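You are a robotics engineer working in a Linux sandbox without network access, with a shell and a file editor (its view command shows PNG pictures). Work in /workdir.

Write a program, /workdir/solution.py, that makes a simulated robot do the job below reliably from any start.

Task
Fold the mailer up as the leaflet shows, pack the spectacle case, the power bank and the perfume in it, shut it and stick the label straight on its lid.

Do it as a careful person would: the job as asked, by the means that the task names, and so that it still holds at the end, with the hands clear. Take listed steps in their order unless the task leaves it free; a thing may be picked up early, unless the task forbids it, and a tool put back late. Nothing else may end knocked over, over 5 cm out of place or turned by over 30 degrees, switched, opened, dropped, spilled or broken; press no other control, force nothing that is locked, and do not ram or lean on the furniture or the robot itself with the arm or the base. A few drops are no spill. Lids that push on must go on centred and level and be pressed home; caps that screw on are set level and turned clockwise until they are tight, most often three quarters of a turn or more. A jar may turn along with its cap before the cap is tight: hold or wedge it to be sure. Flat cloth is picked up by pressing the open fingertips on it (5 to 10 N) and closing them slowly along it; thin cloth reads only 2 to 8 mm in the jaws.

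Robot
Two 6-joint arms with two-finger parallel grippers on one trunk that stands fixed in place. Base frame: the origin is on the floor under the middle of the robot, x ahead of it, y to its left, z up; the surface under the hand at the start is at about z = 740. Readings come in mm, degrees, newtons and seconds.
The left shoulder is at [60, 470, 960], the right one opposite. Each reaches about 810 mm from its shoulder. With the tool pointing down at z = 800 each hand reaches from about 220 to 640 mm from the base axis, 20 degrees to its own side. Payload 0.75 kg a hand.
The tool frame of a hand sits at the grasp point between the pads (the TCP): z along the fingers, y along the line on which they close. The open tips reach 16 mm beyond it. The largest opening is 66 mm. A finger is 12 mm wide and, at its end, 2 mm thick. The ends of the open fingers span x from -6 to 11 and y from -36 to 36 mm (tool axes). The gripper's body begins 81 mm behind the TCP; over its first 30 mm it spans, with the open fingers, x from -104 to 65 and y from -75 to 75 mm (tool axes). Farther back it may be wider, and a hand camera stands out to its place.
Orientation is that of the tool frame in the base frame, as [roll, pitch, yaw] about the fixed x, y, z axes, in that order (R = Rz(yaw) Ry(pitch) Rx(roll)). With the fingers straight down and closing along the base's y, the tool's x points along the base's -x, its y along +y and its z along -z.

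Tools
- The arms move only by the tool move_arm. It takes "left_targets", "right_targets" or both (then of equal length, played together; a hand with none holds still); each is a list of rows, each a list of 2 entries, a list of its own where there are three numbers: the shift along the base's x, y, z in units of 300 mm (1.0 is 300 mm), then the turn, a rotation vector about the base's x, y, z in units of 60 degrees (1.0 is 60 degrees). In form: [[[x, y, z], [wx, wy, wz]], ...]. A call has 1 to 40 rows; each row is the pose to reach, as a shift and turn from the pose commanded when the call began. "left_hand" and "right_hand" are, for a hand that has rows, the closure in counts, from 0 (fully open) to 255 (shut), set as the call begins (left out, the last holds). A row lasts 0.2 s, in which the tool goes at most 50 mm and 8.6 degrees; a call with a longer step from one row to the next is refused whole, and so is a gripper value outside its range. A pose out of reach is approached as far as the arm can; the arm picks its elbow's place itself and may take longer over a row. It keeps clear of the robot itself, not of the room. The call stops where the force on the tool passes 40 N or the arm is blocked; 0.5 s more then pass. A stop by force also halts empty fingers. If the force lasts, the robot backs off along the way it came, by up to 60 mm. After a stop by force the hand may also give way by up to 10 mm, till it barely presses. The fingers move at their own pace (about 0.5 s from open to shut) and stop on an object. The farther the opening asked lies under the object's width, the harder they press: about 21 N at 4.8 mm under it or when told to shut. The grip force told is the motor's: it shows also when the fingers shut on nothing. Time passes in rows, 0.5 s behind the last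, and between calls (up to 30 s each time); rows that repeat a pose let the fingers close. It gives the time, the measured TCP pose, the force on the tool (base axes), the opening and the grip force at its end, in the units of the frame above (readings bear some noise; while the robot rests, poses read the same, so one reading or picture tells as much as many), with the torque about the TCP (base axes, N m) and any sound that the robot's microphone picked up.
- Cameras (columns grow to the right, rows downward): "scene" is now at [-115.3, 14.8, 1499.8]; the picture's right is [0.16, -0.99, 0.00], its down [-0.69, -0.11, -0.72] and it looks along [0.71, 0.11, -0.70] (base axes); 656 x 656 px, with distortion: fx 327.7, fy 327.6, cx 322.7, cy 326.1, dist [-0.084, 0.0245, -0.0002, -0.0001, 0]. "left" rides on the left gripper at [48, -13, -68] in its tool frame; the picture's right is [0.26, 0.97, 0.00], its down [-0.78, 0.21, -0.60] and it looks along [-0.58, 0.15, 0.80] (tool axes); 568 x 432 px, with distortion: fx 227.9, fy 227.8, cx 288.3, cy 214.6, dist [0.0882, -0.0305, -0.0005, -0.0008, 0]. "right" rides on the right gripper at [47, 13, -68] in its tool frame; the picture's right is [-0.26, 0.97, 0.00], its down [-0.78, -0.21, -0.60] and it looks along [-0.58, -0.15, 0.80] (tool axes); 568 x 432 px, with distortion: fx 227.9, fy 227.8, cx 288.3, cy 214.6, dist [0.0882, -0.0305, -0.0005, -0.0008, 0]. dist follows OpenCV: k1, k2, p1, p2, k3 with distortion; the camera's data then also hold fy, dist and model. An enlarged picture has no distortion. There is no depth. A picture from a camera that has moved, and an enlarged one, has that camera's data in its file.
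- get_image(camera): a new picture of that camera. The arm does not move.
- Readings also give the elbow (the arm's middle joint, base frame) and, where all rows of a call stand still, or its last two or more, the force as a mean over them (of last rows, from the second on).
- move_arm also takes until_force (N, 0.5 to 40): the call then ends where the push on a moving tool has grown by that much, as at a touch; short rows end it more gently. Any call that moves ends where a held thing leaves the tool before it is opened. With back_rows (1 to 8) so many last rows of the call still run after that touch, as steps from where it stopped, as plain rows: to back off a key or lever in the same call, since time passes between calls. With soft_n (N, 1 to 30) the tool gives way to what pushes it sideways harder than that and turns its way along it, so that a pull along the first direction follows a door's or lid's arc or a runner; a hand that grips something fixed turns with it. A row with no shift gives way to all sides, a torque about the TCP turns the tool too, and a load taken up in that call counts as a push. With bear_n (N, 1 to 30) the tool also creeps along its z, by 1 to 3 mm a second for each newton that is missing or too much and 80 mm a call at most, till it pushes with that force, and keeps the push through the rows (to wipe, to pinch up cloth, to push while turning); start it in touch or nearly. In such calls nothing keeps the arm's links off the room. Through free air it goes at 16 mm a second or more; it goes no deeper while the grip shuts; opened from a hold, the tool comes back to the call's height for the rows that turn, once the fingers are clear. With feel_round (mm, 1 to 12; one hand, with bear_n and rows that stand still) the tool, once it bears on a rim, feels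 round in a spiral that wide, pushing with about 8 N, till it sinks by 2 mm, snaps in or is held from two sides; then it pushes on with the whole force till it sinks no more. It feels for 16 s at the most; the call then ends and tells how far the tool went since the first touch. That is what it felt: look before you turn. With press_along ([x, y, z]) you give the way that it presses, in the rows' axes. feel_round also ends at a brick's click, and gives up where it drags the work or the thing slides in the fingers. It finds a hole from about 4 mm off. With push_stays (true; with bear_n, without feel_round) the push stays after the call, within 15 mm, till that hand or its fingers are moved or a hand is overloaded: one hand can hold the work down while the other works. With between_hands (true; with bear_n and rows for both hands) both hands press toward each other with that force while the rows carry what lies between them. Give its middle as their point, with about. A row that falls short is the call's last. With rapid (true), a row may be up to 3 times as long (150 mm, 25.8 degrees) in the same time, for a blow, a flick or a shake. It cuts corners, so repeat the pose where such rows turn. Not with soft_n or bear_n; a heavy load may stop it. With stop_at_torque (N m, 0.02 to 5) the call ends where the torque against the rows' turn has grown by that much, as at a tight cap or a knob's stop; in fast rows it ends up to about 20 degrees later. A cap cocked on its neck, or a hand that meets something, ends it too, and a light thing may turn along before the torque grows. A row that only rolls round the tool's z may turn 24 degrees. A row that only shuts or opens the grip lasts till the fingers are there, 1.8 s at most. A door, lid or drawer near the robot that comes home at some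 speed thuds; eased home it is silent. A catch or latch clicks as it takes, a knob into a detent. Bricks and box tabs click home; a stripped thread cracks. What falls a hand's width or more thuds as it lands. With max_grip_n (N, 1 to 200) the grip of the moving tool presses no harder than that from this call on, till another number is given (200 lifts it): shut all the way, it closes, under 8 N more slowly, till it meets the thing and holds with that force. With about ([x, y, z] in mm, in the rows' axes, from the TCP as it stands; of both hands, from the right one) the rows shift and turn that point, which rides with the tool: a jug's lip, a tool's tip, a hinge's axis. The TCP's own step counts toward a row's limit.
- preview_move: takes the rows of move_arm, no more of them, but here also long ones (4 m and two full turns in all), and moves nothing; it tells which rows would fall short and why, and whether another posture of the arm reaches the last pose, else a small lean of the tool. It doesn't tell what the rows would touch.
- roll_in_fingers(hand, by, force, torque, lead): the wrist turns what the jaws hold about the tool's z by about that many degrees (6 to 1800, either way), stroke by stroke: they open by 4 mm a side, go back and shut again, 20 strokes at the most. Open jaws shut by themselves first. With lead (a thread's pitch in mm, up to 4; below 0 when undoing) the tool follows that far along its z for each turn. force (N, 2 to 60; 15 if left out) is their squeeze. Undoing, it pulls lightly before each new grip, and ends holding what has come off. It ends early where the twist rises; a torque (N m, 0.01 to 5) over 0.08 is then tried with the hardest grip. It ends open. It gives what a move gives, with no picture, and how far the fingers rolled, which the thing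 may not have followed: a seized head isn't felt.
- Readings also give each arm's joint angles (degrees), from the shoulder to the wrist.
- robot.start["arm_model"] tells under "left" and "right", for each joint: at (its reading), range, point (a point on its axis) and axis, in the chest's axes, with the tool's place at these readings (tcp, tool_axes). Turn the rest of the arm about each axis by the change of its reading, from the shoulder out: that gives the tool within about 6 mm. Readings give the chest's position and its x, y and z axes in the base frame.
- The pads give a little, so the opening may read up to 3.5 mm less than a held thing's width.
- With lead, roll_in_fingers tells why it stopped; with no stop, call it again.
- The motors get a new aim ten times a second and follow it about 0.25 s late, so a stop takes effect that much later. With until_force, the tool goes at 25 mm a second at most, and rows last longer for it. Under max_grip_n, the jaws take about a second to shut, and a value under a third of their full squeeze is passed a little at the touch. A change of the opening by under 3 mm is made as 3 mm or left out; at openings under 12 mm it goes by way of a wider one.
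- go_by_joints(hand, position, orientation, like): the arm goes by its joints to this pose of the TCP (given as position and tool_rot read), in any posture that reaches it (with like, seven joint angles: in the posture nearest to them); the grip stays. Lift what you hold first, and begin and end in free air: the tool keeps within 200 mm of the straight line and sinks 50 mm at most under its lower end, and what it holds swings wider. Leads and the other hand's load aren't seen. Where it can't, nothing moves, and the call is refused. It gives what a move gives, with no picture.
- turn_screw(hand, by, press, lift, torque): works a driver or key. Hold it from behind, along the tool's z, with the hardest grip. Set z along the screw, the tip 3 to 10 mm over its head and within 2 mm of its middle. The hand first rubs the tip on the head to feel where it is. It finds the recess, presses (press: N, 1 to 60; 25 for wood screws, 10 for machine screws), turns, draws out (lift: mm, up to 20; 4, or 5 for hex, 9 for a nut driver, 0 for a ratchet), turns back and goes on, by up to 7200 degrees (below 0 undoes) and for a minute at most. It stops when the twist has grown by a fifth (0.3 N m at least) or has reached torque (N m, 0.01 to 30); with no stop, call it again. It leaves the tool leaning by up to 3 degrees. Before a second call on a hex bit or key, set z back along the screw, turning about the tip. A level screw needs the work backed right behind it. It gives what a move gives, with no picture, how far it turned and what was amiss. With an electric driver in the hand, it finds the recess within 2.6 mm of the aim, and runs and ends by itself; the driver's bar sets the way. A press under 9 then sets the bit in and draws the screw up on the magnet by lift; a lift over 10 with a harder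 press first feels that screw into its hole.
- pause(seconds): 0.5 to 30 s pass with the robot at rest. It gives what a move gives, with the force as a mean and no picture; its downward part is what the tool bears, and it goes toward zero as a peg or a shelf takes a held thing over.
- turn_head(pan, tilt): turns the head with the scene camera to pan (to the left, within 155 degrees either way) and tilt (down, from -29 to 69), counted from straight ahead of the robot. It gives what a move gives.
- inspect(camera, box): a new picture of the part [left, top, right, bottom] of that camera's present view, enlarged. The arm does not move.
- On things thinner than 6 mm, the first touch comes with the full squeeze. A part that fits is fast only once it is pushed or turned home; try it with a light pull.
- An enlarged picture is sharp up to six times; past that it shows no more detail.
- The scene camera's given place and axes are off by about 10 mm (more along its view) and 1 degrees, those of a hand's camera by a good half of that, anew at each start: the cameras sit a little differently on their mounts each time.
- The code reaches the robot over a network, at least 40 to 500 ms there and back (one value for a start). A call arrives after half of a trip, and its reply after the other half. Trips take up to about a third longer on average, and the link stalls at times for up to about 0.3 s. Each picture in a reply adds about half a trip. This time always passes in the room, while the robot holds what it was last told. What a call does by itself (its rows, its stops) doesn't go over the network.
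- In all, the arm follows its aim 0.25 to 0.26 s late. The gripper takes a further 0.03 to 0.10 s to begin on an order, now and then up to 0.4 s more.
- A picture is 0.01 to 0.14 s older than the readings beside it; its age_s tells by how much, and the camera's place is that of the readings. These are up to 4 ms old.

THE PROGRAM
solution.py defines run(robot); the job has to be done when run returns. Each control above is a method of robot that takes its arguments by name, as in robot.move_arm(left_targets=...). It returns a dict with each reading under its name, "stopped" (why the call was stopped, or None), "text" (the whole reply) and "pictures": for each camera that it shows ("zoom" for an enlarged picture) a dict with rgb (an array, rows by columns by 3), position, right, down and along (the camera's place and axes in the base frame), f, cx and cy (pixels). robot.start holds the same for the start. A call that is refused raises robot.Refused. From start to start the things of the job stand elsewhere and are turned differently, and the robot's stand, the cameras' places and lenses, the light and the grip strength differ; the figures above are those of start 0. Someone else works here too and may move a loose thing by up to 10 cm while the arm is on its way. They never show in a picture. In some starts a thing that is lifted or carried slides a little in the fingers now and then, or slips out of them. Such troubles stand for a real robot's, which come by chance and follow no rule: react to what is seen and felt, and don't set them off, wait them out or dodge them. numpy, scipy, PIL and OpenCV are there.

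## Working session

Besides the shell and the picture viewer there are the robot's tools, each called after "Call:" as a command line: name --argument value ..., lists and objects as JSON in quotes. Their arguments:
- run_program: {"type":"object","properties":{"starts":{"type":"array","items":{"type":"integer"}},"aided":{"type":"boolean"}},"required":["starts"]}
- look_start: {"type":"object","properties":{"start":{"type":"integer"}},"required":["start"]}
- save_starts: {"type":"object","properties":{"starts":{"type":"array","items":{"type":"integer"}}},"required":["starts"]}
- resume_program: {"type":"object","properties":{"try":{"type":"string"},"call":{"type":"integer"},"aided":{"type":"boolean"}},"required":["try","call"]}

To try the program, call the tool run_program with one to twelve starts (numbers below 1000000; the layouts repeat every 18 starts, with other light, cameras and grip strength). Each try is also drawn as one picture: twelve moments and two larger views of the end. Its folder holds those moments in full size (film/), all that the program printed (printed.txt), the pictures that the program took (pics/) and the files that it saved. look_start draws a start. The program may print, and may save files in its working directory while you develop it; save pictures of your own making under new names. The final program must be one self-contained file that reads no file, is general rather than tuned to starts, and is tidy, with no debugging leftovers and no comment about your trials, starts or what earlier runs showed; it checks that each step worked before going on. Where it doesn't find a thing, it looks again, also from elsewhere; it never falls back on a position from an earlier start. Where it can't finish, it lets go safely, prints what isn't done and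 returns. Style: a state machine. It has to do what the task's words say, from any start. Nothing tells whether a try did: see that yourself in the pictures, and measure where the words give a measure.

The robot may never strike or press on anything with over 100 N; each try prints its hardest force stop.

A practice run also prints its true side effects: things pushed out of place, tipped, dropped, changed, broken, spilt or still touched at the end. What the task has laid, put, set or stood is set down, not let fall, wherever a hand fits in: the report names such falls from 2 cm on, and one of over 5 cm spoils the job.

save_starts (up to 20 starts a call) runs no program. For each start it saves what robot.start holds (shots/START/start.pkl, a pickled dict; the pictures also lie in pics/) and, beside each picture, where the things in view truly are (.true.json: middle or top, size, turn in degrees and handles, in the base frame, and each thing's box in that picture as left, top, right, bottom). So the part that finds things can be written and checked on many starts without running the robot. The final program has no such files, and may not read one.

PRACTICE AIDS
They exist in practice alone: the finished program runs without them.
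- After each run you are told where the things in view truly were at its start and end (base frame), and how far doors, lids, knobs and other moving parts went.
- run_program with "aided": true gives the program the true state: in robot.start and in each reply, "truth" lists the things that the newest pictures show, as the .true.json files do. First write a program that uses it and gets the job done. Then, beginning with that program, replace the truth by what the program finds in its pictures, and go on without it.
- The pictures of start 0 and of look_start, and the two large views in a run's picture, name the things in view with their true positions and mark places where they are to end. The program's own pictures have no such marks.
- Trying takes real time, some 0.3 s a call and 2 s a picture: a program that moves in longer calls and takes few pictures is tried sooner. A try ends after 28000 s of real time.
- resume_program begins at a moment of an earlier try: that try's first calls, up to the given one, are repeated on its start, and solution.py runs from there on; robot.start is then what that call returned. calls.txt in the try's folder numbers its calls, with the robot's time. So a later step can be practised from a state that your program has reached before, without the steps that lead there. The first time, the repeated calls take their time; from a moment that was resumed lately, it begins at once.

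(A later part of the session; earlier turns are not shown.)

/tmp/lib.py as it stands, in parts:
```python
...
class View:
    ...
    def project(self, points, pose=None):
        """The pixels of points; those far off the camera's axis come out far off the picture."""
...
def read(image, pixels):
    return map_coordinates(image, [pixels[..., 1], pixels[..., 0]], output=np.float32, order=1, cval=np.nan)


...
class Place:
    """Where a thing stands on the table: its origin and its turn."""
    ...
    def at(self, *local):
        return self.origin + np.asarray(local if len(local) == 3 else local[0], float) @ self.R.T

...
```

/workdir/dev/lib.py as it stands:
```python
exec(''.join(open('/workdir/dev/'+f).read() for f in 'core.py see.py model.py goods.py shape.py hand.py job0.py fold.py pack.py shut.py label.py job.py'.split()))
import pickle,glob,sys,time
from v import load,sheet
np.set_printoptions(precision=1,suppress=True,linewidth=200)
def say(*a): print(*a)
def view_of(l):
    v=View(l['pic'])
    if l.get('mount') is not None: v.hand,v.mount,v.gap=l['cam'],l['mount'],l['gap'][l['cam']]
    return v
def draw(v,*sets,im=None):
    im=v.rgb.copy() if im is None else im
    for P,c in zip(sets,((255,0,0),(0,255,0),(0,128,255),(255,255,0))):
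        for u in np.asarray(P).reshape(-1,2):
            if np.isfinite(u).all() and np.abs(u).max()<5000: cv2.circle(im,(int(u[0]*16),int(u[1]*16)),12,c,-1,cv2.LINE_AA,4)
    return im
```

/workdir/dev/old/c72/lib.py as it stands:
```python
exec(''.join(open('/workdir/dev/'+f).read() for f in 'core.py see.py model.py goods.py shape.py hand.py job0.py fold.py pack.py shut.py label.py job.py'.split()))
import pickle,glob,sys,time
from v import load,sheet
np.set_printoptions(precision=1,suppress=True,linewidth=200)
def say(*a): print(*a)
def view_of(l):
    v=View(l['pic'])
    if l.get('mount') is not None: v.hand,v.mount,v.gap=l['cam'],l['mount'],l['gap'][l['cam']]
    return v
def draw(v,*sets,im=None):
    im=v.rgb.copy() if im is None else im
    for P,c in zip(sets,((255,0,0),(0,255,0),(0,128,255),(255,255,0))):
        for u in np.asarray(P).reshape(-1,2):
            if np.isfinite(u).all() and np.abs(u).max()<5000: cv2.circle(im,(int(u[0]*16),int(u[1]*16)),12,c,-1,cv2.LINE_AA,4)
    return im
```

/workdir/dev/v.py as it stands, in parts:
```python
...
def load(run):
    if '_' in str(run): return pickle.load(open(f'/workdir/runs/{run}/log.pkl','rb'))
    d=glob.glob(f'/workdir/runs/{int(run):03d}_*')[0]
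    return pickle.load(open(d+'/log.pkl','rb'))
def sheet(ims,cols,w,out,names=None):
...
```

```bash
cd /workdir/dev && cat model.py; sed -n 1,240p fold.py
```

```text
# ---------------------------------------------------------------- the mailer's panels

# Each panel of the left half: its parent, the flat way from its crease outward, the crease's distance that way, and its
# flat outline. Panels whose outline begins on the middle line span both halves.
PANELS = {
    "base": (None, (0, 0), 0, [(-59, 0), (-59, 98), (59, 98), (59, 0)]),
    "front": ("base", (-1, 0), 59, [(-121.5, 0), (-121.5, 95), (-59, 95), (-59, 0)]),
    "back": ("base", (1, 0), 59, [(59, 0), (59, 95), (122, 95), (122, 0)]),
    "lid": ("back", (1, 0), 122, [(122, 0), (122, 86.5), (238.5, 86.5), (238.5, 0)]),
    "tuck": ("lid", (1, 0), 238.5, [(238.5, 0), (238.5, 82), (274, 82), (288, 76), (295, 61), (295, 0)]),
    "front ear": ("front", (0, 1), 95, [(-119.6, 95), (-118, 124), (-104, 148), (-66.5, 148), (-62.3, 144), (-62.3, 95)]),
    "back ear": ("back", (0, 1), 95, [(62.3, 95), (62.3, 144), (66.5, 148), (104, 148), (118, 124), (119.6, 95)]),
    "outer": ("base", (0, 1), 98, [(-60.3, 98), (-60.3, 161), (60.3, 161), (60.3, 98)]),
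    "top": ("outer", (0, 1), 161, [(-56, 161), (-56, 168), (56, 168), (56, 161)]),
    "inner": ("top", (0, 1), 168, [(-56, 168), (-53, 226), (53, 226), (56, 168)]),
    "wing": ("lid", (0, 1), 86.5, [(126, 86.5), (128, 99), (137, 112.7), (161, 132), (174.5, 140), (211.5, 140), (231, 87.5)]),
}
MIRROR = {"left": vec(1, 1, 1), "right": vec(1, -1, 1)}


def folded(panel, angles, points):
    """Where flat points (x, y, z) of a panel of the left half lie with the creases at these angles."""
    points = np.asarray(points, float)
    while panel != "base":
        parent, (x, y), distance, _ = PANELS[panel]
        crease = vec(x * distance, y * distance, CARD / 2)
        points = crease + (points - crease) @ rot(vec(y, -x, 0) * angles.get(panel, 0.0)).T
        panel = parent
    return points


# ---------------------------------------------------------------- folding

def curve(table):
    """The function that joins the points of a table by straight lines."""
    return lambda x: np.interp(x, list(table), list(table.values()))


def arc(start, end, step=8.0):
    return np.linspace(start, end, int(abs(end - start) / step) + 2)


class Crease:
    """A point on a crease, with the way out along the unfolded panel, that panel's inner normal and the crease's length."""

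    def __init__(self, origin, out, length, up=UP):
        self.origin, self.out, self.length, self.up = vec(*origin), vec(*out), length, vec(*up)

    def turn(self, angle):
        return rot(np.cross(self.out, self.up) * angle)

    def point(self, angle, radius, behind=0.0):
        """A point of the folded panel, or this far behind its middle plane."""
        return self.origin + self.turn(angle) @ (self.out * radius - self.up * behind)

    def carry(self, angle, point):
        return self.origin + (point - self.origin) @ self.turn(angle).T

    def polar(self, point):
        """The angle and the radius at which a point lies."""
        out, up = (point - self.origin) @ self.out, (point - self.origin) @ self.up
        return vec(np.degrees(np.arctan2(up, out)), np.hypot(out, up))

    def force(self, angle, radius, inward=0.0):
        """The force that folds the panel on, together with one toward the crease."""
        return self.turn(angle) @ (self.up * self.length * (0.5 + angle / 140) / radius - self.out * inward)

    def fork(self, lean, side=1):
        """Tool axes for an open gripper whose working finger is the outer one; its tip leans toward the crease."""
        return self.turn(-lean) @ axes(-self.up, self.out * side)


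def back(y):
    return Crease((59, y, CARD / 2), (1, 0, 0), 190)


def front(y):
    return Crease((-59, y, CARD / 2), (-1, 0, 0), 190)


def flank(x):
    return Crease((x, 98, CARD / 2), (0, 1, 0), 120)


INNER = FINGER * [1, -1, 1]     # the tip of the other finger
PAD = vec(0, 0, 6)


class Folder(Setup):
    """Folds the blank up."""

    def __init__(self, robot):
        super().__init__(robot)
        self.left, self.right = self.hands = [Hand(self, name) for name in HANDS]
        self.holding = dict.fromkeys(HANDS)     # the part of the mailer that each hand has hold of

    def drag(self, goal):
        """Slides the mailer to a place with a hand on each side flap."""
        rig, start = self.rig, self.box
        R, spot = leaning(-60, 12), vec(40 if self.angles["back"] < 10 else 24, 140, CARD + 2)

        def both(point, force=0.0, **options):
            rig.move({hand.name: [hand.pose(point, R)] for hand in self.hands},
                     push=dict.fromkeys(HANDS, -force * UP), **options)

        rig.move({hand.name: rig.by_joints(hand.name, hand.pose(spot + vec(0, 30, 90), R)) for hand in self.hands},
                 grip=dict.fromkeys(HANDS, SHUT))
        both(spot + UP * 6)
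        both(spot, 6, step=4)
        by = vec(*(goal.origin - start.origin)[:2], goal.angle - start.angle)
        paths = {name: [] for name in HANDS}
        for share in np.linspace(0.25, 1, 4):
            self.box = start.changed(by * [share, min(1, 2 * share), share])
            for hand in self.hands:
                paths[hand.name].append(hand.pose(spot, R))
        rig.move(paths, step=10, push={name: -7 * UP + 5 * unit(paths[name][-1][0] - self.arms[name].aim[0])
                                       for name in HANDS})
        both(spot, 4)
        say('   dragged', *[hand.where() for hand in self.hands])
        rig.move({hand.name: [hand.pose(hand.where() + vec(-4, 0, 10), R)] for hand in self.hands}, step=6)
        both(spot + vec(-5, 50, 100))

    def clear(self, *hands):
        """Takes hands out of the scene camera's way."""
        self.rig.move({hand.name: self.rig.by_joints(hand.name, pose_at(vec(self.box.origin[0] - 20, SIDE[hand.name] * 300, 900),
                                                                        Rz(SIDE[hand.name] * -90) @ Ry(-20) @ DOWN @ Rz(SIDE[hand.name] * -90)))
                       for hand in hands or self.hands})

    def pry(self, hand, crease, radius, pinch, height, slant=0.0, side=1):
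        """Raises a flat panel by pressing a fingertip against its edge, whose normal is turned by slant. Gives the
        height to which the edge came along."""
        normal, finger = Rz(slant) @ crease.out, FINGER * [1, side, 1]

        def stop(t, out=1.0, up=0.0):
            point = crease.point(t, radius) + crease.turn(t) @ normal * out
            return point + UP * (level - CARD / 2 + up), Rz(slant) @ crease.fork(15 - 0.2 * t, side)

        def outside():
            point = hand.where(finger) + UP * (CARD / 2 - level)
            t = crease.polar(point)[0]
            return (point - crease.point(t, radius)) @ crease.turn(t) @ normal

        level, log = 0.5, []
        hand.travel(stop(0, 7, 70), stop(0, 7, 8), offset=finger, grip=OPEN)
        hand.settle(finger)
        hand.go(stop(0, 7), offset=finger, push=-4 * UP, step=4)
        level, edge = hand.where(finger)[2], outside()
        log.append((level, edge))
        for force in (4, 7, 10, 13):
            hand.go(stop(0, 0), offset=finger, push=-force * normal - (3 + force / 6) * UP, step=3, braced=0.75)
            edge, before = outside(), edge
            log.append((hand.where(finger)[2], edge))
            if force > 4 and edge < 3.5 and before - edge < 0.8:
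                break
        level, reached = min(level, hand.where(finger)[2]), 0.0
        for lift in (0, 2, 5, 10, *range(14, height + 30, 4)):
            t = np.degrees(np.arcsin(min(lift, reached + 10) / radius))
            lifting = (crease.force(t, radius) + UP * (1.5 + 0.5 * max(0, lift - reached - 10))) * min(1, lift / 6)
            hand.go(stop(t, edge), offset=finger, step=9, braced=0.85, push=lifting - crease.turn(t) @ normal * pinch)
            log.append((hand.where(finger)[2], outside()))
            if outside() < edge - 10:
                break
            reached = hand.where(finger)[2] - level
            if reached > height:
                break
        say('   pry', ' '.join(f'{z:.1f}/{o:.1f}' for z, o in log))
        self.mark('pried', hand, finger)
        hand.go(stop(t, 3), stop(t * 0.6, 14), offset=finger, step=12, braced=0.7)
        return reached

    def sweep(self, hand, crease, start, end, radius, tool, inward, run_up):
        """Slips a fingertip under a panel that has been pried up, or behind one that stands beyond the starting angle,
        and folds the panel on. The fingertip's radius and the tool's axes go by the angle."""
        finger, level = INNER, 0.0

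        def stop(t, out=0.0, up=0.0):
            point = crease.point(t, radius(t) + out, min(3, t / 5))
            return (*point[:2], max(point[2], level) + up), tool(t)

        if start:
            hand.travel(stop(start, 0, 70), stop(start), offset=finger, grip=OPEN)
        else:
            hand.travel(stop(0, run_up, 20), stop(0, run_up, 6), offset=finger, grip=OPEN)
            hand.go(stop(0, run_up, -1), offset=finger, push=-4 * UP, step=4)
            level = hand.where(finger)[2] + 2.4
            hand.go(stop(0, run_up), offset=finger)
            hand.settle(finger)
            say('   level', level - 2.4, hand.where(finger))
            level += 0.8
            hand.go(stop(0), offset=finger, step=8, push=UP)
        self.mark('under', hand, finger)
        hand.go(*map(stop, arc(start, end)), offset=finger, step=radius(end) / 7, rest=1, braced=0.7,
                push=[crease.force(t, radius(t), np.interp(t, (25, 50), (inward, 0))) for t in arc(start, end)])
        self.mark('swept', hand, finger)
        return stop

    # The back wall

    def lift_lid(self):
        self.right.hold(100, 55, leaning(-70, 40, 165), force=20)
        self.pry(self.left, Crease((122, 110, CARD / 2), (1, 0, 0), 173), 100.6, 10, 40, 20, side=-1)
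        self.right.let_go(40)
        self.mark('lid', self.left, INNER)

    def raise_back_wall(self):
        hand, crease = self.left, back(102)
        turn, pitch, lean = curve({15: 20, 50: 0}), curve({35: 40, 110: 10}), curve({5: 8, 45: 37})
        self.right.hold(-30, -5, leaning(-82, 40, 165), force=16)
        stop = self.sweep(hand, crease, 0, 120, curve({0: 146, 32: 133, 75: 103}),
                          lambda t: Rz(turn(t)) @ Ry(pitch(t)) @ leaning(-90, lean(t), 180), 0, 24)
        hand.go(*map(stop, arc(120, 40, 14)[1:]), offset=INNER, step=30, braced=0.7)
        self.rig.shift(hand.name, self.box.way(15, 70, 5))
        self.right.let_go()

    # The front wall

    def wall_grip(self):
        """The stop at which a hand pinches the upright front wall."""
        return front(43).point(90, 22), leaning(-90, 24, 180)

    def hold_base(self):
        if self.holding["right"] != "base":
            self.right.hold(40, 50, leaning(-96, 31, -135), force=20)
            self.holding["right"] = "base"

    def lift_front_wall(self):
        self.hold_base()
        self.pry(self.left, front(-25), 62.5, 12, 35, side=-1)

    def raise_front_wall(self):
        hand, crease = self.left, front(22)
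        R = crease.turn(-20) @ leaning(-90, 15)
        self.hold_base()
        stop = self.sweep(hand, crease, 25 if self.angles["front"] > 50 else 0, 140,
                          curve({0: 57, 30: 52, 64: 48, 140: 48, 170: 52}), lambda t: R, 4, 12)
        for t, force in ((152, 12), (160, 17), (163, 20), (165, 23), (166, 26)):
            hand.go(stop(t), offset=INNER, step=5, push=-force * UP, rest=1)
            self.mark('pressed', hand, INNER)
            if np.linalg.norm(hand.arm.force) > 31:
                break
        hand.go(*map(stop, arc(160, 75, 16)), offset=INNER, step=14, braced=0.7)
        hand.rise(130)
        self.right.let_go(130)
        self.holding["right"] = None

    def take_front_wall(self, hand):
        """Pinches the front wall and presses it down; if the other hand had it, that one lets go."""
        if self.holding[hand.name] == "front":
            return
        point, R = self.wall_grip()
        hand.travel((point - R[:, 2] * 70, R), (point, R), grip=30)
        hand.settle()
        self.rig.grip(hand.name, SHUT)
        hand.go((point, R), push=-14 * UP)
        for other in self.hands:
            if self.holding[other.name] == "front":
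                self.leave_front_wall(other)
        self.holding[hand.name] = "front"

    def leave_front_wall(self, hand):
        point, R = self.wall_grip()
        hand.go((point, R))
        hand.go((point, R), grip=48, rest=2)
        hand.go((point + vec(0, 10, 60), R), (point + vec(0, 40, 130), R))
        self.holding[hand.name] = None

    # The ears

    def fold_front_ear(self, hand):
```

```bash
cd /workdir/dev && sed -n 240,375p fold.py; grep -h -A3 "fold the right back ear [0-9]" ../runs/07[678]_*/out.txt | grep "under r\|over" | sed 's/[a-z]*=[-0-9]*? //g' | cut -c1-150
```

```text
    def fold_front_ear(self, hand):
        """Leads the ear round with the inner finger and squeezes it against the wall."""
        crease, R = Crease((-59, 95, 30), (0, 1, 0), 57, up=(1, 0, 0)), leaning(-90, 24)
        start = crease.point(-65, 42)
        hand.travel((start + UP * 70, R), (start, R), offset=FINGER, grip=OPEN)
        hand.go(*[(crease.point(t, 37), R) for t in arc(-60, 140, 16)], offset=FINGER, step=12)
        self.mark('led', hand, FINGER)
        hand.go(((-55, 64, 30), R), grip=15, rest=2, step=8)
        self.mark('squeezed', hand)
        hand.go(*[(crease.point(t, 37), R) for t in arc(140, 60, 20)], (crease.point(60, 37) + UP * 70, R), offset=FINGER,
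                grip=OPEN, step=16)
        hand.go(((-20, 180, 120), R))

    def fold_back_ear(self, hand, rest):
        """Sweeps the ear up and over with the outer finger, following the wall as it gives."""
        wall, radius = curve({0: rest, 40: rest + 5, 90: rest, 170: rest - 8}), curve({0: 47, 40: 42, 90: 36, 170: 38})

        def crease(t):
            return Crease(back(95).point(wall(t), 26), (0, 1, 0), 57, up=back(0).turn(wall(t)) @ UP)

        def stop(t, by=(0, 0, 0)):
            return crease(t).point(t, radius(t), 4) + by, Ry(-14) @ flank(0).fork(curve({0: 22, 90: 10, 170: 18})(t))

        hand.travel(stop(0, (0, 20, 80)), stop(0, (0, 20, -2)), offset=FINGER, grip=OPEN)
        hand.go(stop(0, (0, 0, -2)), offset=FINGER, step=10)
        self.mark('under', hand, FINGER)
        hand.go(*map(stop, arc(0, 162, 12)), offset=FINGER, step=9, rest=1, push=[crease(t).force(t, 40) for t in arc(0, 162, 12)])
        self.mark('over', hand, FINGER)
        hand.go(*map(stop, arc(162, 70, 20)), stop(70, (0, 10, 70)), offset=FINGER, step=16)
        hand.go(stop(70, (-20, 100, 70)), offset=FINGER)

    # The side walls

    def carry(self, hand, stop, goal, force=14.0):
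        """Slides the mailer to a place by the hand that pinches it."""
        hand.go(stop, push=-2 * UP)
        self.box = goal
        hand.go(stop, step=18, turn=5, push=-2 * UP)
        hand.go(stop, push=-force * UP)

    def raise_side(self, hand, holder, held, tilted, pitch):
        """While the holder tilts the mailer, gets the outer finger under the side flap; then curls the flap up and over."""
        def stop(y, z, lean=34):
            return (-10, y, z), Ry(-np.interp(y, (120, 200), (pitch, 0))) @ flank(0).fork(lean)

        holder.go(tilted, step=12)
        hand.travel(stop(243, 70, 28), stop(240, 4), offset=FINGER, grip=OPEN)
        hand.settle(FINGER)
        hand.go(stop(222, 4), stop(214, 11), offset=FINGER, step=7)
        self.mark('under', hand, FINGER)
        holder.go(held, step=10, turn=4)
        holder.go(held, push=-14 * UP)
        self.mark('down', hand, FINGER)
        way = [(200, 36), (182, 64), (152, 90), (118, 102), (85, 99), (66, 86), (58, 66)]
        push = [(0, -1.5, 1), (0, -1.5, 1), (0, -1.5, 0), (0, -2, 0), (0, -2, -1), (0, -1.5, -2), (0, 0, -3)]
        hand.go(*[stop(*point) for point in way], offset=FINGER, step=11, push=push, braced=0.7)
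        self.mark('curled', hand, FINGER)
        hand.go(*[stop(*point) for point in way[-2:1:-1]], stop(165, 150), offset=FINGER, step=22, braced=0.7)

    def ear_grip(self, wall):
        return back(95).point(wall, 12, -36), Ry(-np.interp(wall, (30, 86), (-18, 27))) @ flank(0).fork(0, -1)

    def take_back_ear(self, hand, rest):
        point, R = self.ear_grip(rest)
        hand.travel((point - R[:, 2] * 90, R), (point, R), offset=PAD, grip=30)
        hand.settle(PAD)
        self.rig.grip(hand.name, SHUT)
        self.mark('pinched', hand, PAD)

    def draw_back_wall(self, hand, start, end):
        """Draws the back wall up by its ear; once it is upright, the fingertips press on the base."""
        forward, down = curve({0: 1, 15: 2, 50: 0}), curve({35: 3, 55: 8, 80: 9, 86: 18})
        hand.go(*map(self.ear_grip, arc(start, end)), offset=PAD, step=6,
                push=[(-forward(t - start), 0, -down(t)) for t in arc(start, end)])
        self.mark('drawn', hand, PAD)

    def leave_back_ear(self, hand):
        point, R = self.ear_grip(88)
        hand.go((point + UP * 3, R), offset=PAD)
        hand.go((point + UP * 3, R), offset=PAD, grip=24, rest=1)
        hand.go((point - R[:, 2] * 70, R), (point - R[:, 2] * 90 + vec(0, 50, 30), R), offset=PAD)

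    def roll_grip(self, lean=0, pitch=22):
        return (-8, 94.5, 25), Ry(-pitch) @ flank(0).fork(lean)

    def roll_side(self, hand, raise_wall):
        """Rolls the inner wall over with the far finger while the near one backs the outer wall, and squeezes."""
        def stop(y, z, lean):
            return (-10, y, z), Ry(-22) @ flank(0).fork(lean)

        hand.travel(stop(172, 150, 36), stop(170, 92, 36), offset=INNER, grip=OPEN)
        hand.go(stop(135, 97, 38), stop(112, 101, 40), offset=INNER, step=11, push=(0, -1.5, 0), braced=0.7)
        self.mark('r112', hand, INNER)
        raise_wall()
        for y, z, push in ((80, 97, (0, -2, -1)), (62, 84, (0, -1.5, -2)), (84, 72, (0, -1, -4)), (62, 80, (0, -1.5, -2))):
            hand.go(stop(y, z, 42), offset=INNER, step=11, push=push, braced=0.7)
            self.mark(f'r{z}', hand, INNER)
        for near, far in (((100, 43), (54, 64)), ((100, 35), (58, 45)), ((100, 28), (69, 30)), ((100, 22), (82, 21))):
            across = vec(*near) - far
            hand.go(stop(*(vec(*near) + far) / 2, np.degrees(np.arctan2(-across[1], across[0]))),
                    grip=np.linalg.norm(across), step=10, push=-3 * UP, braced=0.7)
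            self.mark('roll', hand)
        hand.go(self.roll_grip(), grip=SHUT, rest=3)
        self.mark('squeezed', hand)

    def take_roll(self, hand):
        if self.holding[hand.name] != "roll":
            point, R = self.roll_grip()
            hand.travel((point - R[:, 2] * 80 + vec(0, 50, 10), R), (point - R[:, 2] * 65, R), (point, R), grip=36)
            hand.settle()
            self.rig.grip(hand.name, SHUT)
            hand.go((point, R), push=-8 * UP)
            self.holding[hand.name] = "roll"

    def leave_roll(self, hand):
        point, R = self.roll_grip()
        hand.go((point, R))
        hand.go((point, R), grip=30, rest=1)
        hand.go((point - R[:, 2] * 65, R), (point - R[:, 2] * 80 + vec(0, 50, 10), R))
        self.holding[hand.name] = None

    def latch(self, hand, heard):
        """Rocks the pinched roll till its tabs click. Leaning out lifts them over the base; where they hang too high
        already, the jaws lean out loosely and take a new grip. Leaning in then sinks the tabs into their slots."""
        for lean in (9, 12, 12):
            if hand.arm.gap < 9.2:
                hand.go(self.roll_grip(), grip=20, rest=1)
                hand.go(self.roll_grip(lean), turn=3)
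            for angle, down in ((lean, 0), (0, 4), (-9, 12), (0, 8)):
                hand.go(self.roll_grip(angle), grip=SHUT, rest=2, turn=3, push=-down * UP)
                self.mark(f'lean{angle}', hand)
                if self.rig.clicks >= heard + 2:
                    hand.go(self.roll_grip(), turn=3, push=-8 * UP)
                    self.holding[hand.name] = "roll"
                    return
        raise Trouble(f"the {hand.name} wall's tabs do not click")
   under r [ 87.  151.1  11.1] F [-4.5  6.8  1.5] g 65.9
   over 35 r [72.4 58.6 28.2] F [-4.2  3.8  2. ] g 65.9 bw=34 fw=90 lfe=-41 lid=7 rbe=159 rfe=88 [398.   7.   1.] t 0
   under r [ 86.2 148.3   9.7] F [-4.1  6.7  1.3] g 66.1
   over 39 r [73.6 60.2 26.3] F [-4.2  5.1  1.7] g 65.5 bw=32 fw=90 lfe=-39 lid=6 rbe=153 rfe=86 [423.  21.  -4.] t 0
   under r [ 90.3 149.8   6.7] F [-2.6  6.2  1.5] g 65.9
   over 38 r [79.2 59.5 25. ] F [-3.9  3.   1.9] g 65.9 bw=26 fw=90 lfe=-40 lid=6 rbe=164 rfe=88 [408.  12.   0.] t 0
   under r [ 84.1 147.8  12.4] F [-3.4  4.2  1. ] g 66.0
   over 41 r [72.6 59.1 28.6] F [-4.4  3.4  1.9] g 66.0 bw=33 fw=90 lfe=-41 lid=7 rbe=156 rfe=87 [406.   7.   1.] t 0
   under r [ 85.3 150.2  11.6] F [-4.5  5.4  1.3] g 66.0
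   over 38 r [70.8 59.4 28.5] F [-3.5  3.9  2.5] g 65.8 bw=34 fw=89 lfe=-42 lid=6 rbe=157 rfe=89 [418.  11.  -3.] t 0
   under r [ 84.  147.4   9.8] F [-3.3  4.2 -0.3] g 65.9
   over 41 r [73.5 59.3 26.5] F [-4.2  4.2  1.6] g 65.9 bw=32 fw=90 lfe=-40 lid=8 rbe=150 rfe=87 [410.  40.  -1.] t 0
   under r [ 86.2 151.2  10.7] F [-4.1  6.2  0.7] g 65.9
   over 37 r [71.5 58.2 27.2] F [-3.4  4.6  1.6] g 65.9 bw=34 fw=90 lfe=-40 lid=6 rbe=160 rfe=89 [399.   7.   1.] t 0
   under r [ 85.9 149.3  13.8] F [-3.4  5.6  0.9] g 66.0
   over 46 r [74.6 62.3 29.9] F [-2.7  4.5  1. ] g 66.0 bw=40 fw=90 lfe=-41 lid=7 rfe=87 [413.  -3.  -5.] t 0
   under r [ 85.3 149.5  13.7] F [-3.3  5.4  2. ] g 66.0
   over 50 r [73.6 61.2 29.4] F [-2.7  4.2  1.3] g 66.0 bw=40 fw=90 lfe=-41 lid=7 rfe=87 [415.  -4.  -4.] t 0
   under r [ 86.5 147.6   8.9] F [-4.9  4.5  1.1] g 66.0
   over 40 r [72.8 58.2 25.5] F [-4.1  3.5  1.5] g 66.0 bw=35 fw=90 lfe=-42 lid=7 rbe=165 rfe=87 [408.  13.   2.] t 0
   under r [ 85.  148.   11.9] F [-4.5  5.1  0.7] g 66.1
   over 42 r [71.6 59.8 28.5] F [-4.3  3.6  2.6] g 65.8 bw=34 fw=90 lfe=-40 lid=7 rbe=160 rfe=86 [409.  16.  -1.] t 0
   under r [ 85.7 149.   12.3] F [-3.6  4.8  0.9] g 66.0
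   over 46 r [73.3 60.  28.6] F [-2.8  2.   1.7] g 65.8 bw=34 fw=90 lfe=-42 lid=8 rbe=158 rfe=89 [415.  12.  -4.] t 0
   under r [ 85.1 147.8  14.5] F [-5.5  5.3  1.3] g 66.0
   over 41 r [75.6 61.2 30.2] F [-0.4 -0.1  0.9] g 65.6 bw=40 fw=90 lfe=-42 lid=7 rfe=87 [409.  22.  -1.] t 0
   under r [ 83.8 148.1  14.6] F [-4.1  6.6  1. ] g 66.0
   over 45 r [73.5 61.6 29.3] F [-3.   4.5  2.2] g 65.6 bw=40 fw=90 lfe=-42 lid=7 rfe=87 [410.  23.  -1.] t 0
   under r [ 88.8 149.8   9.1] F [-3.6  5.2  1.1] g 65.9
   over 42 r [76.8 59.5 26.3] F [-2.   2.4  1.9] g 65.5 bw=31 fw=90 lfe=-42 lid=7 rbe=164 rfe=88 [403.  15.  -1.] t 0
```

```bash
cd /workdir/dev && cat shut.py; for s in 10 13 14 1; do echo "#### $s"; awk '/## [0-9]* shut the lid/{p=1} /## [0-9]* peel/{p=0} p' ../runs/078_start$s/out.txt | grep -v checkpoint | sed 's/[a-z]*=[-0-9]*? //g; s/ [lr][a-z][a-z]=[0-9]*//g' | cut -c1-170; done
```

```text
# ---------------------------------------------------------------- shutting

def lid(y=0.0):
    return Crease((60, y, RIM), UP, 173, up=(-1, 0, 0))


def tuck(lid_angle, y=0.0):
    return Crease(lid(y).point(lid_angle, 116.5), lid().turn(lid_angle) @ UP, 164, up=lid().turn(lid_angle) @ lid().up)


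def wing(lid_angle):
    return Crease(lid(86.5).point(lid_angle, 56), (0, 1, 0), 105, up=lid().turn(lid_angle) @ lid().up)


class Shutter(Packer):
    """Folds the lid's flaps and shuts it."""

    def fold_wing(self, hand, holder, rest):
        """Leads a wing round with the front finger and squeezes it against the lid."""
        give, heading = curve({0: rest, 15: rest + 7, 60: rest + 7, 120: rest}), curve({20: 18, 110: 0})

        def stop(t):
            return wing(give(t)).point(t, 38, 2), Rz(heading(t)) @ axes(vec(0, -1, -0.42), vec(1, 0, 0))

        upright = Ry(-21) @ axes(-UP, vec(0, -1, 0))
        holder.travel(((-50, 190, 135), upright), ((-35, 60, 135), upright), grip=SHUT)
        holder.hold(-12, 20, upright, z=CARD + 52, force=8)
        self.mark('held', holder)
        start, R = wing(rest).point(-42, 50), stop(0)[1]
        hand.travel((start + vec(10, 70, 30), R), (start, R), offset=INNER, grip=OPEN)
        hand.settle(INNER)
        self.mark('behind', hand, INNER)
        for angles in (arc(-25, 20, 14), arc(30, 50, 14), arc(60, 90, 14), arc(100, 135, 14)):
            hand.go(*map(stop, angles), offset=INNER, step=12, push=[wing(rest).force(t, 36) * (t > -10) for t in angles])
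            self.mark('led', hand, INNER)
        pinch, R = wing(rest).point(180, 33, 1.4), stop(180)[1]
        hand.go((pinch, R), grip=SHUT, rest=3, step=8)
        self.mark('squeezed', hand)
        hand.go((pinch, R), grip=OPEN, rest=1)
        hand.go((pinch + vec(0, 110, 15), R), step=20)
        holder.let_go(130)
        holder.go(((-50, 190, 135), upright))

    def hold_rim(self, hand):
        if self.holding[hand.name] != "rim":
            hand.hold(-5, 95, leaning(-90, 35, 180), z=RIM + 2, force=9)
            self.holding[hand.name] = "rim"

    def crease_tuck(self, hand, rest):
        """Pinches the tuck from the side and turns it forward."""
        def pinch(t, out=0.0):
            crease = tuck(rest + t / 40, 66)
            R = crease.turn(1.05 * t) @ axes(vec(0, -1, 0), crease.up)
            return crease.point(t, 27) - R[:, 2] * out, R

        hand.travel(pinch(0, 90), pinch(0), grip=50)
        hand.settle()
        self.rig.grip(hand.name, SHUT)
        hand.go(*map(pinch, arc(0, 92)), step=14, rest=1)
        self.mark('rolled', hand)
        hand.go(*map(pinch, arc(92, 48, 15)), step=14)
        hand.go(pinch(48), grip=16, rest=1)
        hand.go(pinch(48, 70))

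    def steer_tuck(self, hand, rest, bent):
        """With one finger on the tuck and one on the lid, swings the lid down and leads the tuck in behind the front wall."""
        def astride(lid_angle, angle):
            on_tuck = tuck(lid_angle, -24).point(angle, 37, CARD / 2)
            across = on_tuck - lid(-24).point(lid_angle, 90, CARD / 2)
            pitch, gap = max(-10, np.degrees(np.arctan2(-across[2], -across[0]))), np.linalg.norm(across)
            R = Ry(-pitch) @ Rx(-np.interp(lid_angle + angle, (50, 135), (30, 8))) @ axes(-UP, vec(1, 0, 0))
            return (on_tuck + R[:, 1] * gap / 2, R), gap

        def force(lid_angle, angle):
            crease, on_tuck = tuck(lid_angle), min(3.3 * (angle - bent), 215) / 37
            left = min(20 + 3.5 * (lid_angle - rest), 165) - on_tuck * (37 + 116.5 * np.cos(np.radians(angle)))
            return crease.turn(angle) @ crease.up * on_tuck + crease.up * max(0.0, left) / 90

        (point, R), gap = astride(rest, bent)
        hand.travel((point + vec(0, 170, 50), R), (point + UP * 40, R), (point + UP * 10, R), grip=gap)
        hand.settle()
        self.mark('above', hand)
        more = np.zeros(3)
        for leg in ([(0, bent), (20, bent + 7)], [(32, bent + 11), (42, bent + 15)], [(46, 80)], [(46, 92)], [(46, 104)],
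                    [(47, 113)], [(53, 113)], [(59, 112)], [(64, 110)], [(68, 107)], [(71, 104)], [(73, 101)]):
            leg = [(max(rest, lid_angle), angle) for lid_angle, angle in leg]
            hand.go(*[astride(*at)[0] for at in leg], grip=astride(*leg[-1])[1], step=6, rest=1, braced=0.7,
                    push=[force(*at) + more for at in leg])
            more = np.clip(more + 0.3 * hand.miss(), -6, 6)
            say('   miss', hand.miss(), more)
            self.mark(f'steer{tuple(map(round, leg[-1]))}', hand)
        R, finger = Ry(-8) @ Rx(-12) @ axes(-UP, vec(1, 0, 0)), vec(0, hand.arm.opening / 2, 16)
        hand.go((lid(-24).point(75, 90, CARD / 2), R), offset=finger, push=-4 * UP, step=6, braced=0.7)
        self.mark('turned', hand)
        for angle, down in ((78, 3), (85, 4), (90, 6), (91, 12)):
            hand.go((lid(-24).point(angle, 96, CARD / 2), R), offset=FINGER, grip=OPEN, step=6, push=-down * UP, rest=1)
            self.mark('down', hand, FINGER)
        hand.let_go(130)

    def check_shut(self):
        """Looks along the lid from the side: from above, a lid that has sprung open has the outline of a shut one."""
        self.left.travel(((0, 240, 135), leaning(-90, 50)), grip=OPEN)
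        view, shut = self.rig.look("left"), {**self.angles, "lid": 90.0, "tuck": 90.0}
        card = Evidence(view).votes > 0
        above = cv2.dilate(Shape(self.box, shut).cover(view), np.ones((9, 9))) == 0
        shares = {angle: card[above & (Shape(self.box, {**shut, "lid": angle}).cover(view) > 0)].mean() for angle in (55, 65, 75)}
        say('   lid shares', shares)
        self.clear(self.left)
        self.angles = shut if max(shares.values()) < 0.6 else {**shut, "lid": 50.0, "tuck": 44.0}
        require(self.angles is shut, "the lid has sprung open")
        self.see()
#### 10
## 22 shut the lid 758.3 bw=90 fw=89 tf=46?
   above l [ 44.2 -23.1 206.3] F [-1.8  1.4 -1.8] g 59.8
   miss [-1.  -0.5 -0.6] [-0.3 -0.2 -0.2]
   steer(20, 50) 80 l [ 15.9 -23.5 183.4] F [ 5.8 -6.2  0.7] g 59.8 bw=91 fw=90 tf=55 [363.  18.  -1.] t 0
   miss [-2.3 -1.9 -2. ] [-1.  -0.7 -0.8]
   steer(42, 58) 81 l [-24.2 -22.1 143. ] F [ 0.8 -0.3  2.9] g 56.6 fw=90 tf=64 [363.  18.  -1.] t 0
   miss [ 2.4 -0.8  1.7] [-0.3 -1.  -0.2]
   steer(46, 80) 82 l [-31.5 -23.2 124.6] F [ 1.9 -5.4  1.3] g 50.9 fw=90 tf=76 [363.  18.  -1.] t 0
   miss [ 0.2 -1.1 -0.1] [-0.2 -1.3 -0.3]
   steer(46, 92) 83 l [-26.9 -22.9 123.4] F [-0.2 -4.2  2.7] g 47.4 fw=90 tf=90 [363.  18.  -1.] t 0
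   miss [ 0.2 -1.2 -0.3] [-0.2 -1.7 -0.4]
   steer(46, 104) 84 l [-23.8 -22.8 121.3] F [-0.9 -5.9  2.1] g 40.6 fw=90 tf=103 [363.  18.  -1.] t 0
   miss [-0.7 -1.1 -0.9] [-0.4 -2.  -0.6]
   steer(47, 113) 85 l [-21.3 -22.9 119.1] F [-1.  -3.9  2.4] g 37.8 fw=90 tf=113 [363.  18.  -1.] t 0
   miss [-2.  -1.4 -3.8] [-1.  -2.4 -1.8]
   steer(53, 113) 86 l [-25.2 -22.6 113.1] F [-1.5 -1.9  3. ] g 38.1 fw=90 tf=113 [363.  18.  -1.] t 0
   miss [-0.7 -1.3 -1.1] [-1.2 -2.8 -2.1]
   steer(59, 112) 87 l [-31.  -22.7 101.1] F [-1.1 -1.   4.9] g 38.4 fw=90 tf=112 [363.  18.  -1.] t 0
   miss [-1.5 -0.9 -1. ] [-1.6 -3.1 -2.4]
   steer(64, 110) 88 l [-33.7 -23.1  92.9] F [-2.4  0.6  5.5] g 38.4 fw=90 tf=112 [363.  18.  -1.] t 0
   miss [-3.  -0.9 -2.6] [-2.5 -3.4 -3.2]
   steer(68, 107) 89 l [-34.8 -23.1  87.9] F [-0.9 -0.6  4. ] g 39.7 fw=90 tf=111 [363.  18.  -1.] t 0
   miss [-3.2 -0.9 -2.8] [-3.5 -3.6 -4. ]
   steer(71, 104) 90 l [-36.5 -23.1  83.1] F [-1.2  0.3  8.2] g 41.6 fw=90 tf=110 [363.  18.  -1.] t 0
   miss [-4.1 -0.1 -5.7] [-4.7 -3.7 -5.7]
   steer(73, 101) 91 l [-37.  -23.9  82.6] F [ 0.9 -1.   7.9] g 41.9 fw=90 tf=109 [363.  18.  -1.] t 0
   turned l [-46.2 -24.4  89.8] F [0.1 2.7 7.2] g 44.2
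   down l [-18.4 -19.5  93. ] F [ 6.9 -4.6  2.8] g 65.9
   down l [-17.9 -19.   91.5] F [-1.3  7.7 22.8] g 65.9
   down l [-17.4 -19.2  91.2] F [-4.6 15.1 32.6] g 65.9
   STOP 518 stopped in row 2 (left hand): the force on the tool passed its limit at 41 N (the readings are from after the stop); the commanded pose is now the measured on
TROUBLE shut the lid: stopped in row 2 (left hand): the force on the tool passed its limit at 41 N (the readings are from after the stop); the commanded pose is now the m
   trouble 92 l [-50.7 -21.7  86. ] F [ 0.8 -2.2  2.8] g 65.9 fw=89 tf=102 [363.  18.  -1.] t 0
   see 93 [375.9  20.4  -0.1] [11.9  2.4  0.8] 1.031  tilt 0
   see 94 [376.5  20.5  -0. ] [12.5  2.5  0.9] 1.057  tilt 0
TROUBLE shut the lid: the mailer does not look as it should
   trouble 95 l [-25.8 279.3 160.4] F [ 3.  -1.  -0.9] g 65.9 [364.  18.  -1.] t 0
END shut the lid tf=102?
real 1601 robot 816.9 calls 540
#### 13
## 22 shut the lid 889.5 bw=90 fw=90 tf=46?
   above l [ 40.7 -24.4 206.7] F [-4.6  4.8 -0.7] g 60.4
   miss [-1.7 -0.8  3.3] [-0.5 -0.2  1. ]
   steer(20, 51) 83 l [ 16.4 -23.2 179.1] F [ 6.  -5.7  1.7] g 57.4 bw=91 fw=90 tf=57 [379.  19.  -1.] t 0
   miss [-0.5 -0.7  0.5] [-0.7 -0.5  1.1]
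   steer(42, 59) 84 l [-26.  -23.3 140. ] F [ 1.3 -0.3  2.6] g 57.4 fw=90 tf=60 [379.  19.  -1.] t 0
   miss [0.9 0.3 3. ] [-0.4 -0.4  2. ]
   steer(46, 80) 85 l [-30.  -24.3 123.3] F [ 2.4 -5.3  1.2] g 50.8 fw=90 tf=75 [379.  19.  -1.] t 0
   miss [-1.2 -0.1 -0.6] [-0.8 -0.4  1.8]
   steer(46, 92) 86 l [-25.5 -23.9 124. ] F [ 0.1 -4.8  2.1] g 47.2 fw=90 tf=86 [379.  19.  -1.] t 0
   miss [-1.  -0.2  0.2] [-1.1 -0.5  1.9]
   steer(46, 104) 87 l [-22.6 -23.8 120.8] F [-0.1 -5.8  2.7] g 42.6 fw=90 tf=100 [379.  19.  -1.] t 0
   miss [-0.1  0.3  1. ] [-1.1 -0.4  2.2]
   steer(47, 113) 88 l [-21.9 -24.3 117.2] F [-0.7 -5.   1.6] g 38.9 fw=90 tf=108 [379.  19.  -1.] t 0
   miss [-4.1 -0.2 -1.7] [-2.3 -0.4  1.7]
   steer(53, 113) 89 l [-23.1 -23.8 111. ] F [-0.3 -3.4  1.4] g 39.3 fw=90 tf=115 [379.  19.  -1.] t 0
   miss [-2.7 -0.2 -0.6] [-3.1 -0.5  1.5]
   steer(59, 112) 90 l [-29.1 -23.8 100.6] F [-2.  -1.1  5.9] g 38.6 fw=90 tf=113 [379.  19.  -1.] t 0
   miss [-3.9 -0.4 -2.8] [-4.3 -0.6  0.7]
   steer(64, 110) 91 l [-31.2 -23.6  94.8] F [-1.3 -1.1  4.9] g 38.6 fw=90 tf=113 [379.  19.  -1.] t 0
   miss [-3.3 -0.6 -2.4] [-5.3 -0.8 -0. ]
   steer(68, 107) 92 l [-34.5 -23.4  87.7] F [ 2.1 -1.1  4.1] g 40.3 fw=90 tf=110 [379.  19.  -1.] t 0
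   miss [-4.9 -0.5 -5.6] [-6.  -1.  -1.7]
   steer(71, 104) 93 l [-34.8 -23.5  85.9] F [ 1.5 -0.3  7.9] g 42.6 fw=90 tf=109 [379.  19.  -1.] t 0
   miss [-5.7 -0.3 -8.1] [-6.  -1.1 -4.1]
   steer(73, 101) 94 l [-35.4 -23.7  85.1] F [ 1.4  3.1 12.9] g 43.2 fw=90 tf=108 [379.  19.  -1.] t 0
   turned l [-39.1 -24.4  96.5] F [-2.6  4.8 15.2] g 43.2
   down l [-13.  -21.3  98.5] F [ 9.6 -8.4  6.1] g 66.0
   down l [-12.6 -21.9  97.6] F [-0.1  5.3 29.8] g 66.0
   STOP 564 stopped in row 3 (left hand): the force on the tool passed its limit at 42 N (the readings are from after the stop); the commanded pose is now the measured on
TROUBLE shut the lid: stopped in row 3 (left hand): the force on the tool passed its limit at 42 N (the readings are from after the stop); the commanded pose is now the m
   trouble 95 l [-45.1 -23.1  92.1] F [-0.6  1.   1.7] g 66.0 fw=89 tf=104 [379.  19.  -1.] t 0
   see 96 [351.8  24.2  -1.1] [-29.2   0.2   0.9] 0.878  tilt 0
   see 97 [351.3  24.4  -1.1] [-29.7   0.4   0.9] 0.902  tilt 0
TROUBLE shut the lid: the mailer does not look as it should
   trouble 98 l [-24.6 280.1 159.1] F [ 3.4 -0.3 -1.1] g 66.0 [381.  24.  -2.] t 0
END shut the lid tf=65?
real 1801 robot 953.0 calls 586
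#### 14
## 22 shut the lid 868.8 bw=90 fw=90 tf=47?
   above l [ 39.5 -24.1 206.2] F [ 0.8 -1.9  0.2] g 59.9
   miss [-4.2 -2.   0.4] [-1.3 -0.6  0.1]
   steer(20, 51) 84 l [ 18.7 -22.  181.6] F [ 4.8 -3.7  1.7] g 59.9 fw=90 tf=55 [377.  22.   0.] t 0
   miss [1.1 0.7 0.5] [-1.  -0.4  0.3]
   steer(42, 59) 85 l [-27.6 -24.7 139.7] F [-0.6  1.8  2.8] g 56.6 fw=90 tf=62 [377.  22.   0.] t 0
   miss [2.8 1.6 1.1] [-0.1  0.1  0.6]
   steer(46, 80) 86 l [-31.9 -25.6 125.3] F [ 1.5 -4.8  3.1] g 51.0 fw=90 tf=78 [377.  22.   0.] t 0
   miss [ 0.8  1.5 -1.2] [0.1 0.5 0.2]
   steer(46, 92) 87 l [-27.5 -25.5 124.5] F [ 0.1 -6.2  3.2] g 47.3 fw=90 tf=92 [377.  23.   0.] t 0
   miss [-1.6  0.4 -0.8] [-0.4  0.6 -0. ]
   steer(46, 104) 88 l [-22.1 -24.4 121.7] F [-1.9 -6.8  2.8] g 42.8 fw=90 tf=108 [377.  23.   0.] t 0
   miss [-4.5 -3.3  0.9] [-1.7 -0.4  0.3]
   steer(47, 113) 89 l [-17.5 -20.7 117.3] F [-0.4 -4.9  2.9] g 39.2 fw=90 tf=122 [377.  23.   0.] t 0
   miss [-7.  -4.6 -0.9] [-3.8 -1.7 -0. ]
   steer(53, 113) 90 l [-20.2 -19.4 110.3] F [ 0.3 -4.1  1.4] g 38.6 fw=90 tf=125 [377.  23.   0.] t 0
   miss [-5.2 -3.4  0.6] [-5.4 -2.7  0.2]
   steer(59, 112) 91 l [-26.5 -20.6  99.4] F [-0.7  1.7  4.3] g 38.9 fw=90 tf=124 [377.  23.   0.] t 0
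   miss [-3.9 -1.2  0.6] [-6.  -3.1  0.4]
   steer(64, 110) 92 l [-31.3 -22.8  91.3] F [ 1.7 -1.4  2. ] g 39.2 fw=90 tf=121 [377.  23.   0.] t 0
   miss [ 4.4  3.5 -0.2] [-4.7 -2.   0.3]
   steer(68, 107) 93 l [-42.2 -27.5  85.6] F [ 0.8 -0.4  2.4] g 39.5 fw=90 tf=106 [377.  23.   0.] t 0
   miss [ 3.9  3.3 -1.8] [-3.5 -1.  -0.2]
   steer(71, 104) 94 l [-43.6 -27.3  82.1] F [-0.1 -0.9  2.5] g 40.6 fw=90 tf=104 [377.  23.   0.] t 0
   miss [ 1.4  2.8 -4.5] [-3.1 -0.2 -1.6]
   steer(73, 101) 95 l [-42.6 -26.8  81.4] F [-2.6  1.8  6.8] g 42.8 fw=89 tf=104 [377.  23.   0.] t 0
   turned l [-44.9 -21.6  84.7] F [-2.1  4.2  2.7] g 43.4
   down l [-25.5 -17.9  82.5] F [ 4.1 -3.4 -0.2] g 66.1
   down l [-29.5 -17.9  71.5] F [ 1.5 -0.1  3.7] g 66.1
   down l [-30.6 -17.8  65.1] F [-1.3  4.8 15.1] g 65.8
   down l [-30.5 -17.7  65.2] F [-2.4  5.6 19.8] g 66.1
   lid shares {55: np.float64(0.0), 65: np.float64(0.0), 75: np.float64(0.0)}
   see 97 [384.1  21.7   0.3] [ 7.1 -1.3 -0.3] 0.000  tilt 0
#### 1
## 22 shut the lid 845.1 bw=89 fw=90 tf=46?
   above l [ 46.  -24.1 213.8] F [-5.5  4.7 -0.6] g 60.2
   miss [-2.2 -0.6  1. ] [-0.7 -0.2  0.3]
   steer(20, 52) 83 l [ 16.5 -23.4 180.8] F [ 6.7 -5.6  2.4] g 60.2 fw=90 tf=59 [388.  24.   0.] t 0
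   miss [-1.1 -0.9  0.4] [-1.  -0.4  0.4]
   steer(42, 60) 84 l [-25.4 -23.1 139.6] F [-1.   0.8  2.5] g 57.3 fw=90 tf=65 [388.  24.   0.] t 0
   miss [ 2.2 -0.2  1. ] [-0.3 -0.5  0.7]
   steer(46, 80) 85 l [-31.4 -23.8 125.4] F [ 2.3 -4.5  2.9] g 51.5 fw=90 tf=78 [388.  24.   0.] t 0
   miss [-0.9 -0.   0.4] [-0.6 -0.5  0.8]
   steer(46, 92) 86 l [-25.7 -24.  122.9] F [ 1. -6.  2.] g 47.0 fw=90 tf=95 [388.  24.   0.] t 0
   miss [-0.6 -0.   0.4] [-0.8 -0.5  1. ]
   steer(46, 104) 87 l [-23.  -24.  120.5] F [-0.8 -4.8  2.6] g 42.6 fw=90 tf=108 [388.  24.   0.] t 0
   miss [ 0.6 -0.3  0.2] [-0.6 -0.6  1. ]
   steer(47, 113) 88 l [-22.7 -23.7 118. ] F [-0.8 -5.6  3.5] g 39.0 fw=90 tf=115 [388.  24.   0.] t 0
   miss [-2.3 -0.6 -1.1] [-1.3 -0.8  0.7]
   steer(53, 113) 89 l [-24.9 -23.4 110.4] F [-0.9 -4.5  2.4] g 38.4 fw=90 tf=118 [388.  24.   0.] t 0
   miss [-3.6 -0.9 -2.3] [-2.4 -1.1  0. ]
   steer(59, 112) 90 l [-28.2 -23.1 102.3] F [-1.5 -1.3  5.1] g 39.0 fw=90 tf=118 [388.  24.   0.] t 0
   miss [-2.7 -0.9 -1.1] [-3.2 -1.3 -0.3]
   steer(64, 110) 91 l [-32.4 -23.1  93.1] F [-0.6 -0.3  4.5] g 39.0 fw=90 tf=117 [388.  24.   0.] t 0
   miss [-2.4 -1.   0.1] [-3.9 -1.6 -0.3]
   steer(68, 107) 92 l [-35.4 -23.   85.2] F [-1.4  0.6  3.7] g 40.3 fw=90 tf=114 [388.  24.   0.] t 0
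   miss [-1.4 -1.1 -1. ] [-4.3 -2.  -0.6]
   steer(71, 104) 93 l [-38.4 -22.9  81.3] F [-0.2 -1.2  3.7] g 41.6 fw=90 tf=110 [388.  24.   0.] t 0
   miss [-2.8 -0.7 -3.2] [-5.1 -2.1 -1.5]
   steer(73, 101) 94 l [-38.3 -23.3  80.2] F [-0.4  1.3  9.4] g 43.8 fw=90 tf=109 [388.  24.   0.] t 0
   turned l [-47.2 -21.9  84.5] F [-0.9  2.   1.7] g 44.5
   down l [-26.6 -16.9  81.9] F [ 4.4 -5.4  0.1] g 65.9
   down l [-29.5 -17.3  71.4] F [ 1.8 -0.2  2.7] g 65.9
   down l [-30.3 -17.   65. ] F [-1.   3.7 13.1] g 65.9
   down l [-30.1 -17.1  65. ] F [-3.9  8.4 22. ] g 65.9
   lid shares {55: np.float64(0.0), 65: np.float64(0.0), 75: np.float64(0.0)}
   see 96 [391.5  20.9  -1. ] [ 3.5 -3.1 -1. ] 0.000  tilt 0
```

```bash
cd /workdir/dev && cat ov.py | head -30; python3 - <<'E'
exec(open('lib.py').read())
ims=[];N=[]
for run,idx in (('078_start10',(89,91,92)),('078_start13',(92,94,95)),('078_start14',(92,93,95))):
    L=load(run)
    for i in idx:
        l=L[i]; v=view_of(l); u=v.project(Place(*l['box']).at(-20,0,70)).ravel().astype(int)
        ims.append(v.rgb[max(0,u[1]-150):u[1]+150,max(0,u[0]-200):u[0]+200]); N.append(run[4:]+' '+l['name'])
sheet(ims,3,480,'/workdir/pics/v.png',N)
E
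```

```text
# ov.py run_start:idx ... -> overlays
__name__='x'; exec(open('t30.py').read())
ims=[];names=[];C={}
for a in sys.argv[3:]:
    r,i=a.split(':'); r=r.replace('_','_start'); L=C[r]=C.get(r) or load(r); l=L[int(i)]; v=View(l['pic'])
    ims.append(overlay(v,Shape(Place(*l['shape'][0]),l['shape'][1])) if 'shape' in l else v.rgb); names.append(a+' '+l['name'])
sheet(ims,int(sys.argv[1]),int(sys.argv[2]),'/workdir/pics/v.png',names)
```

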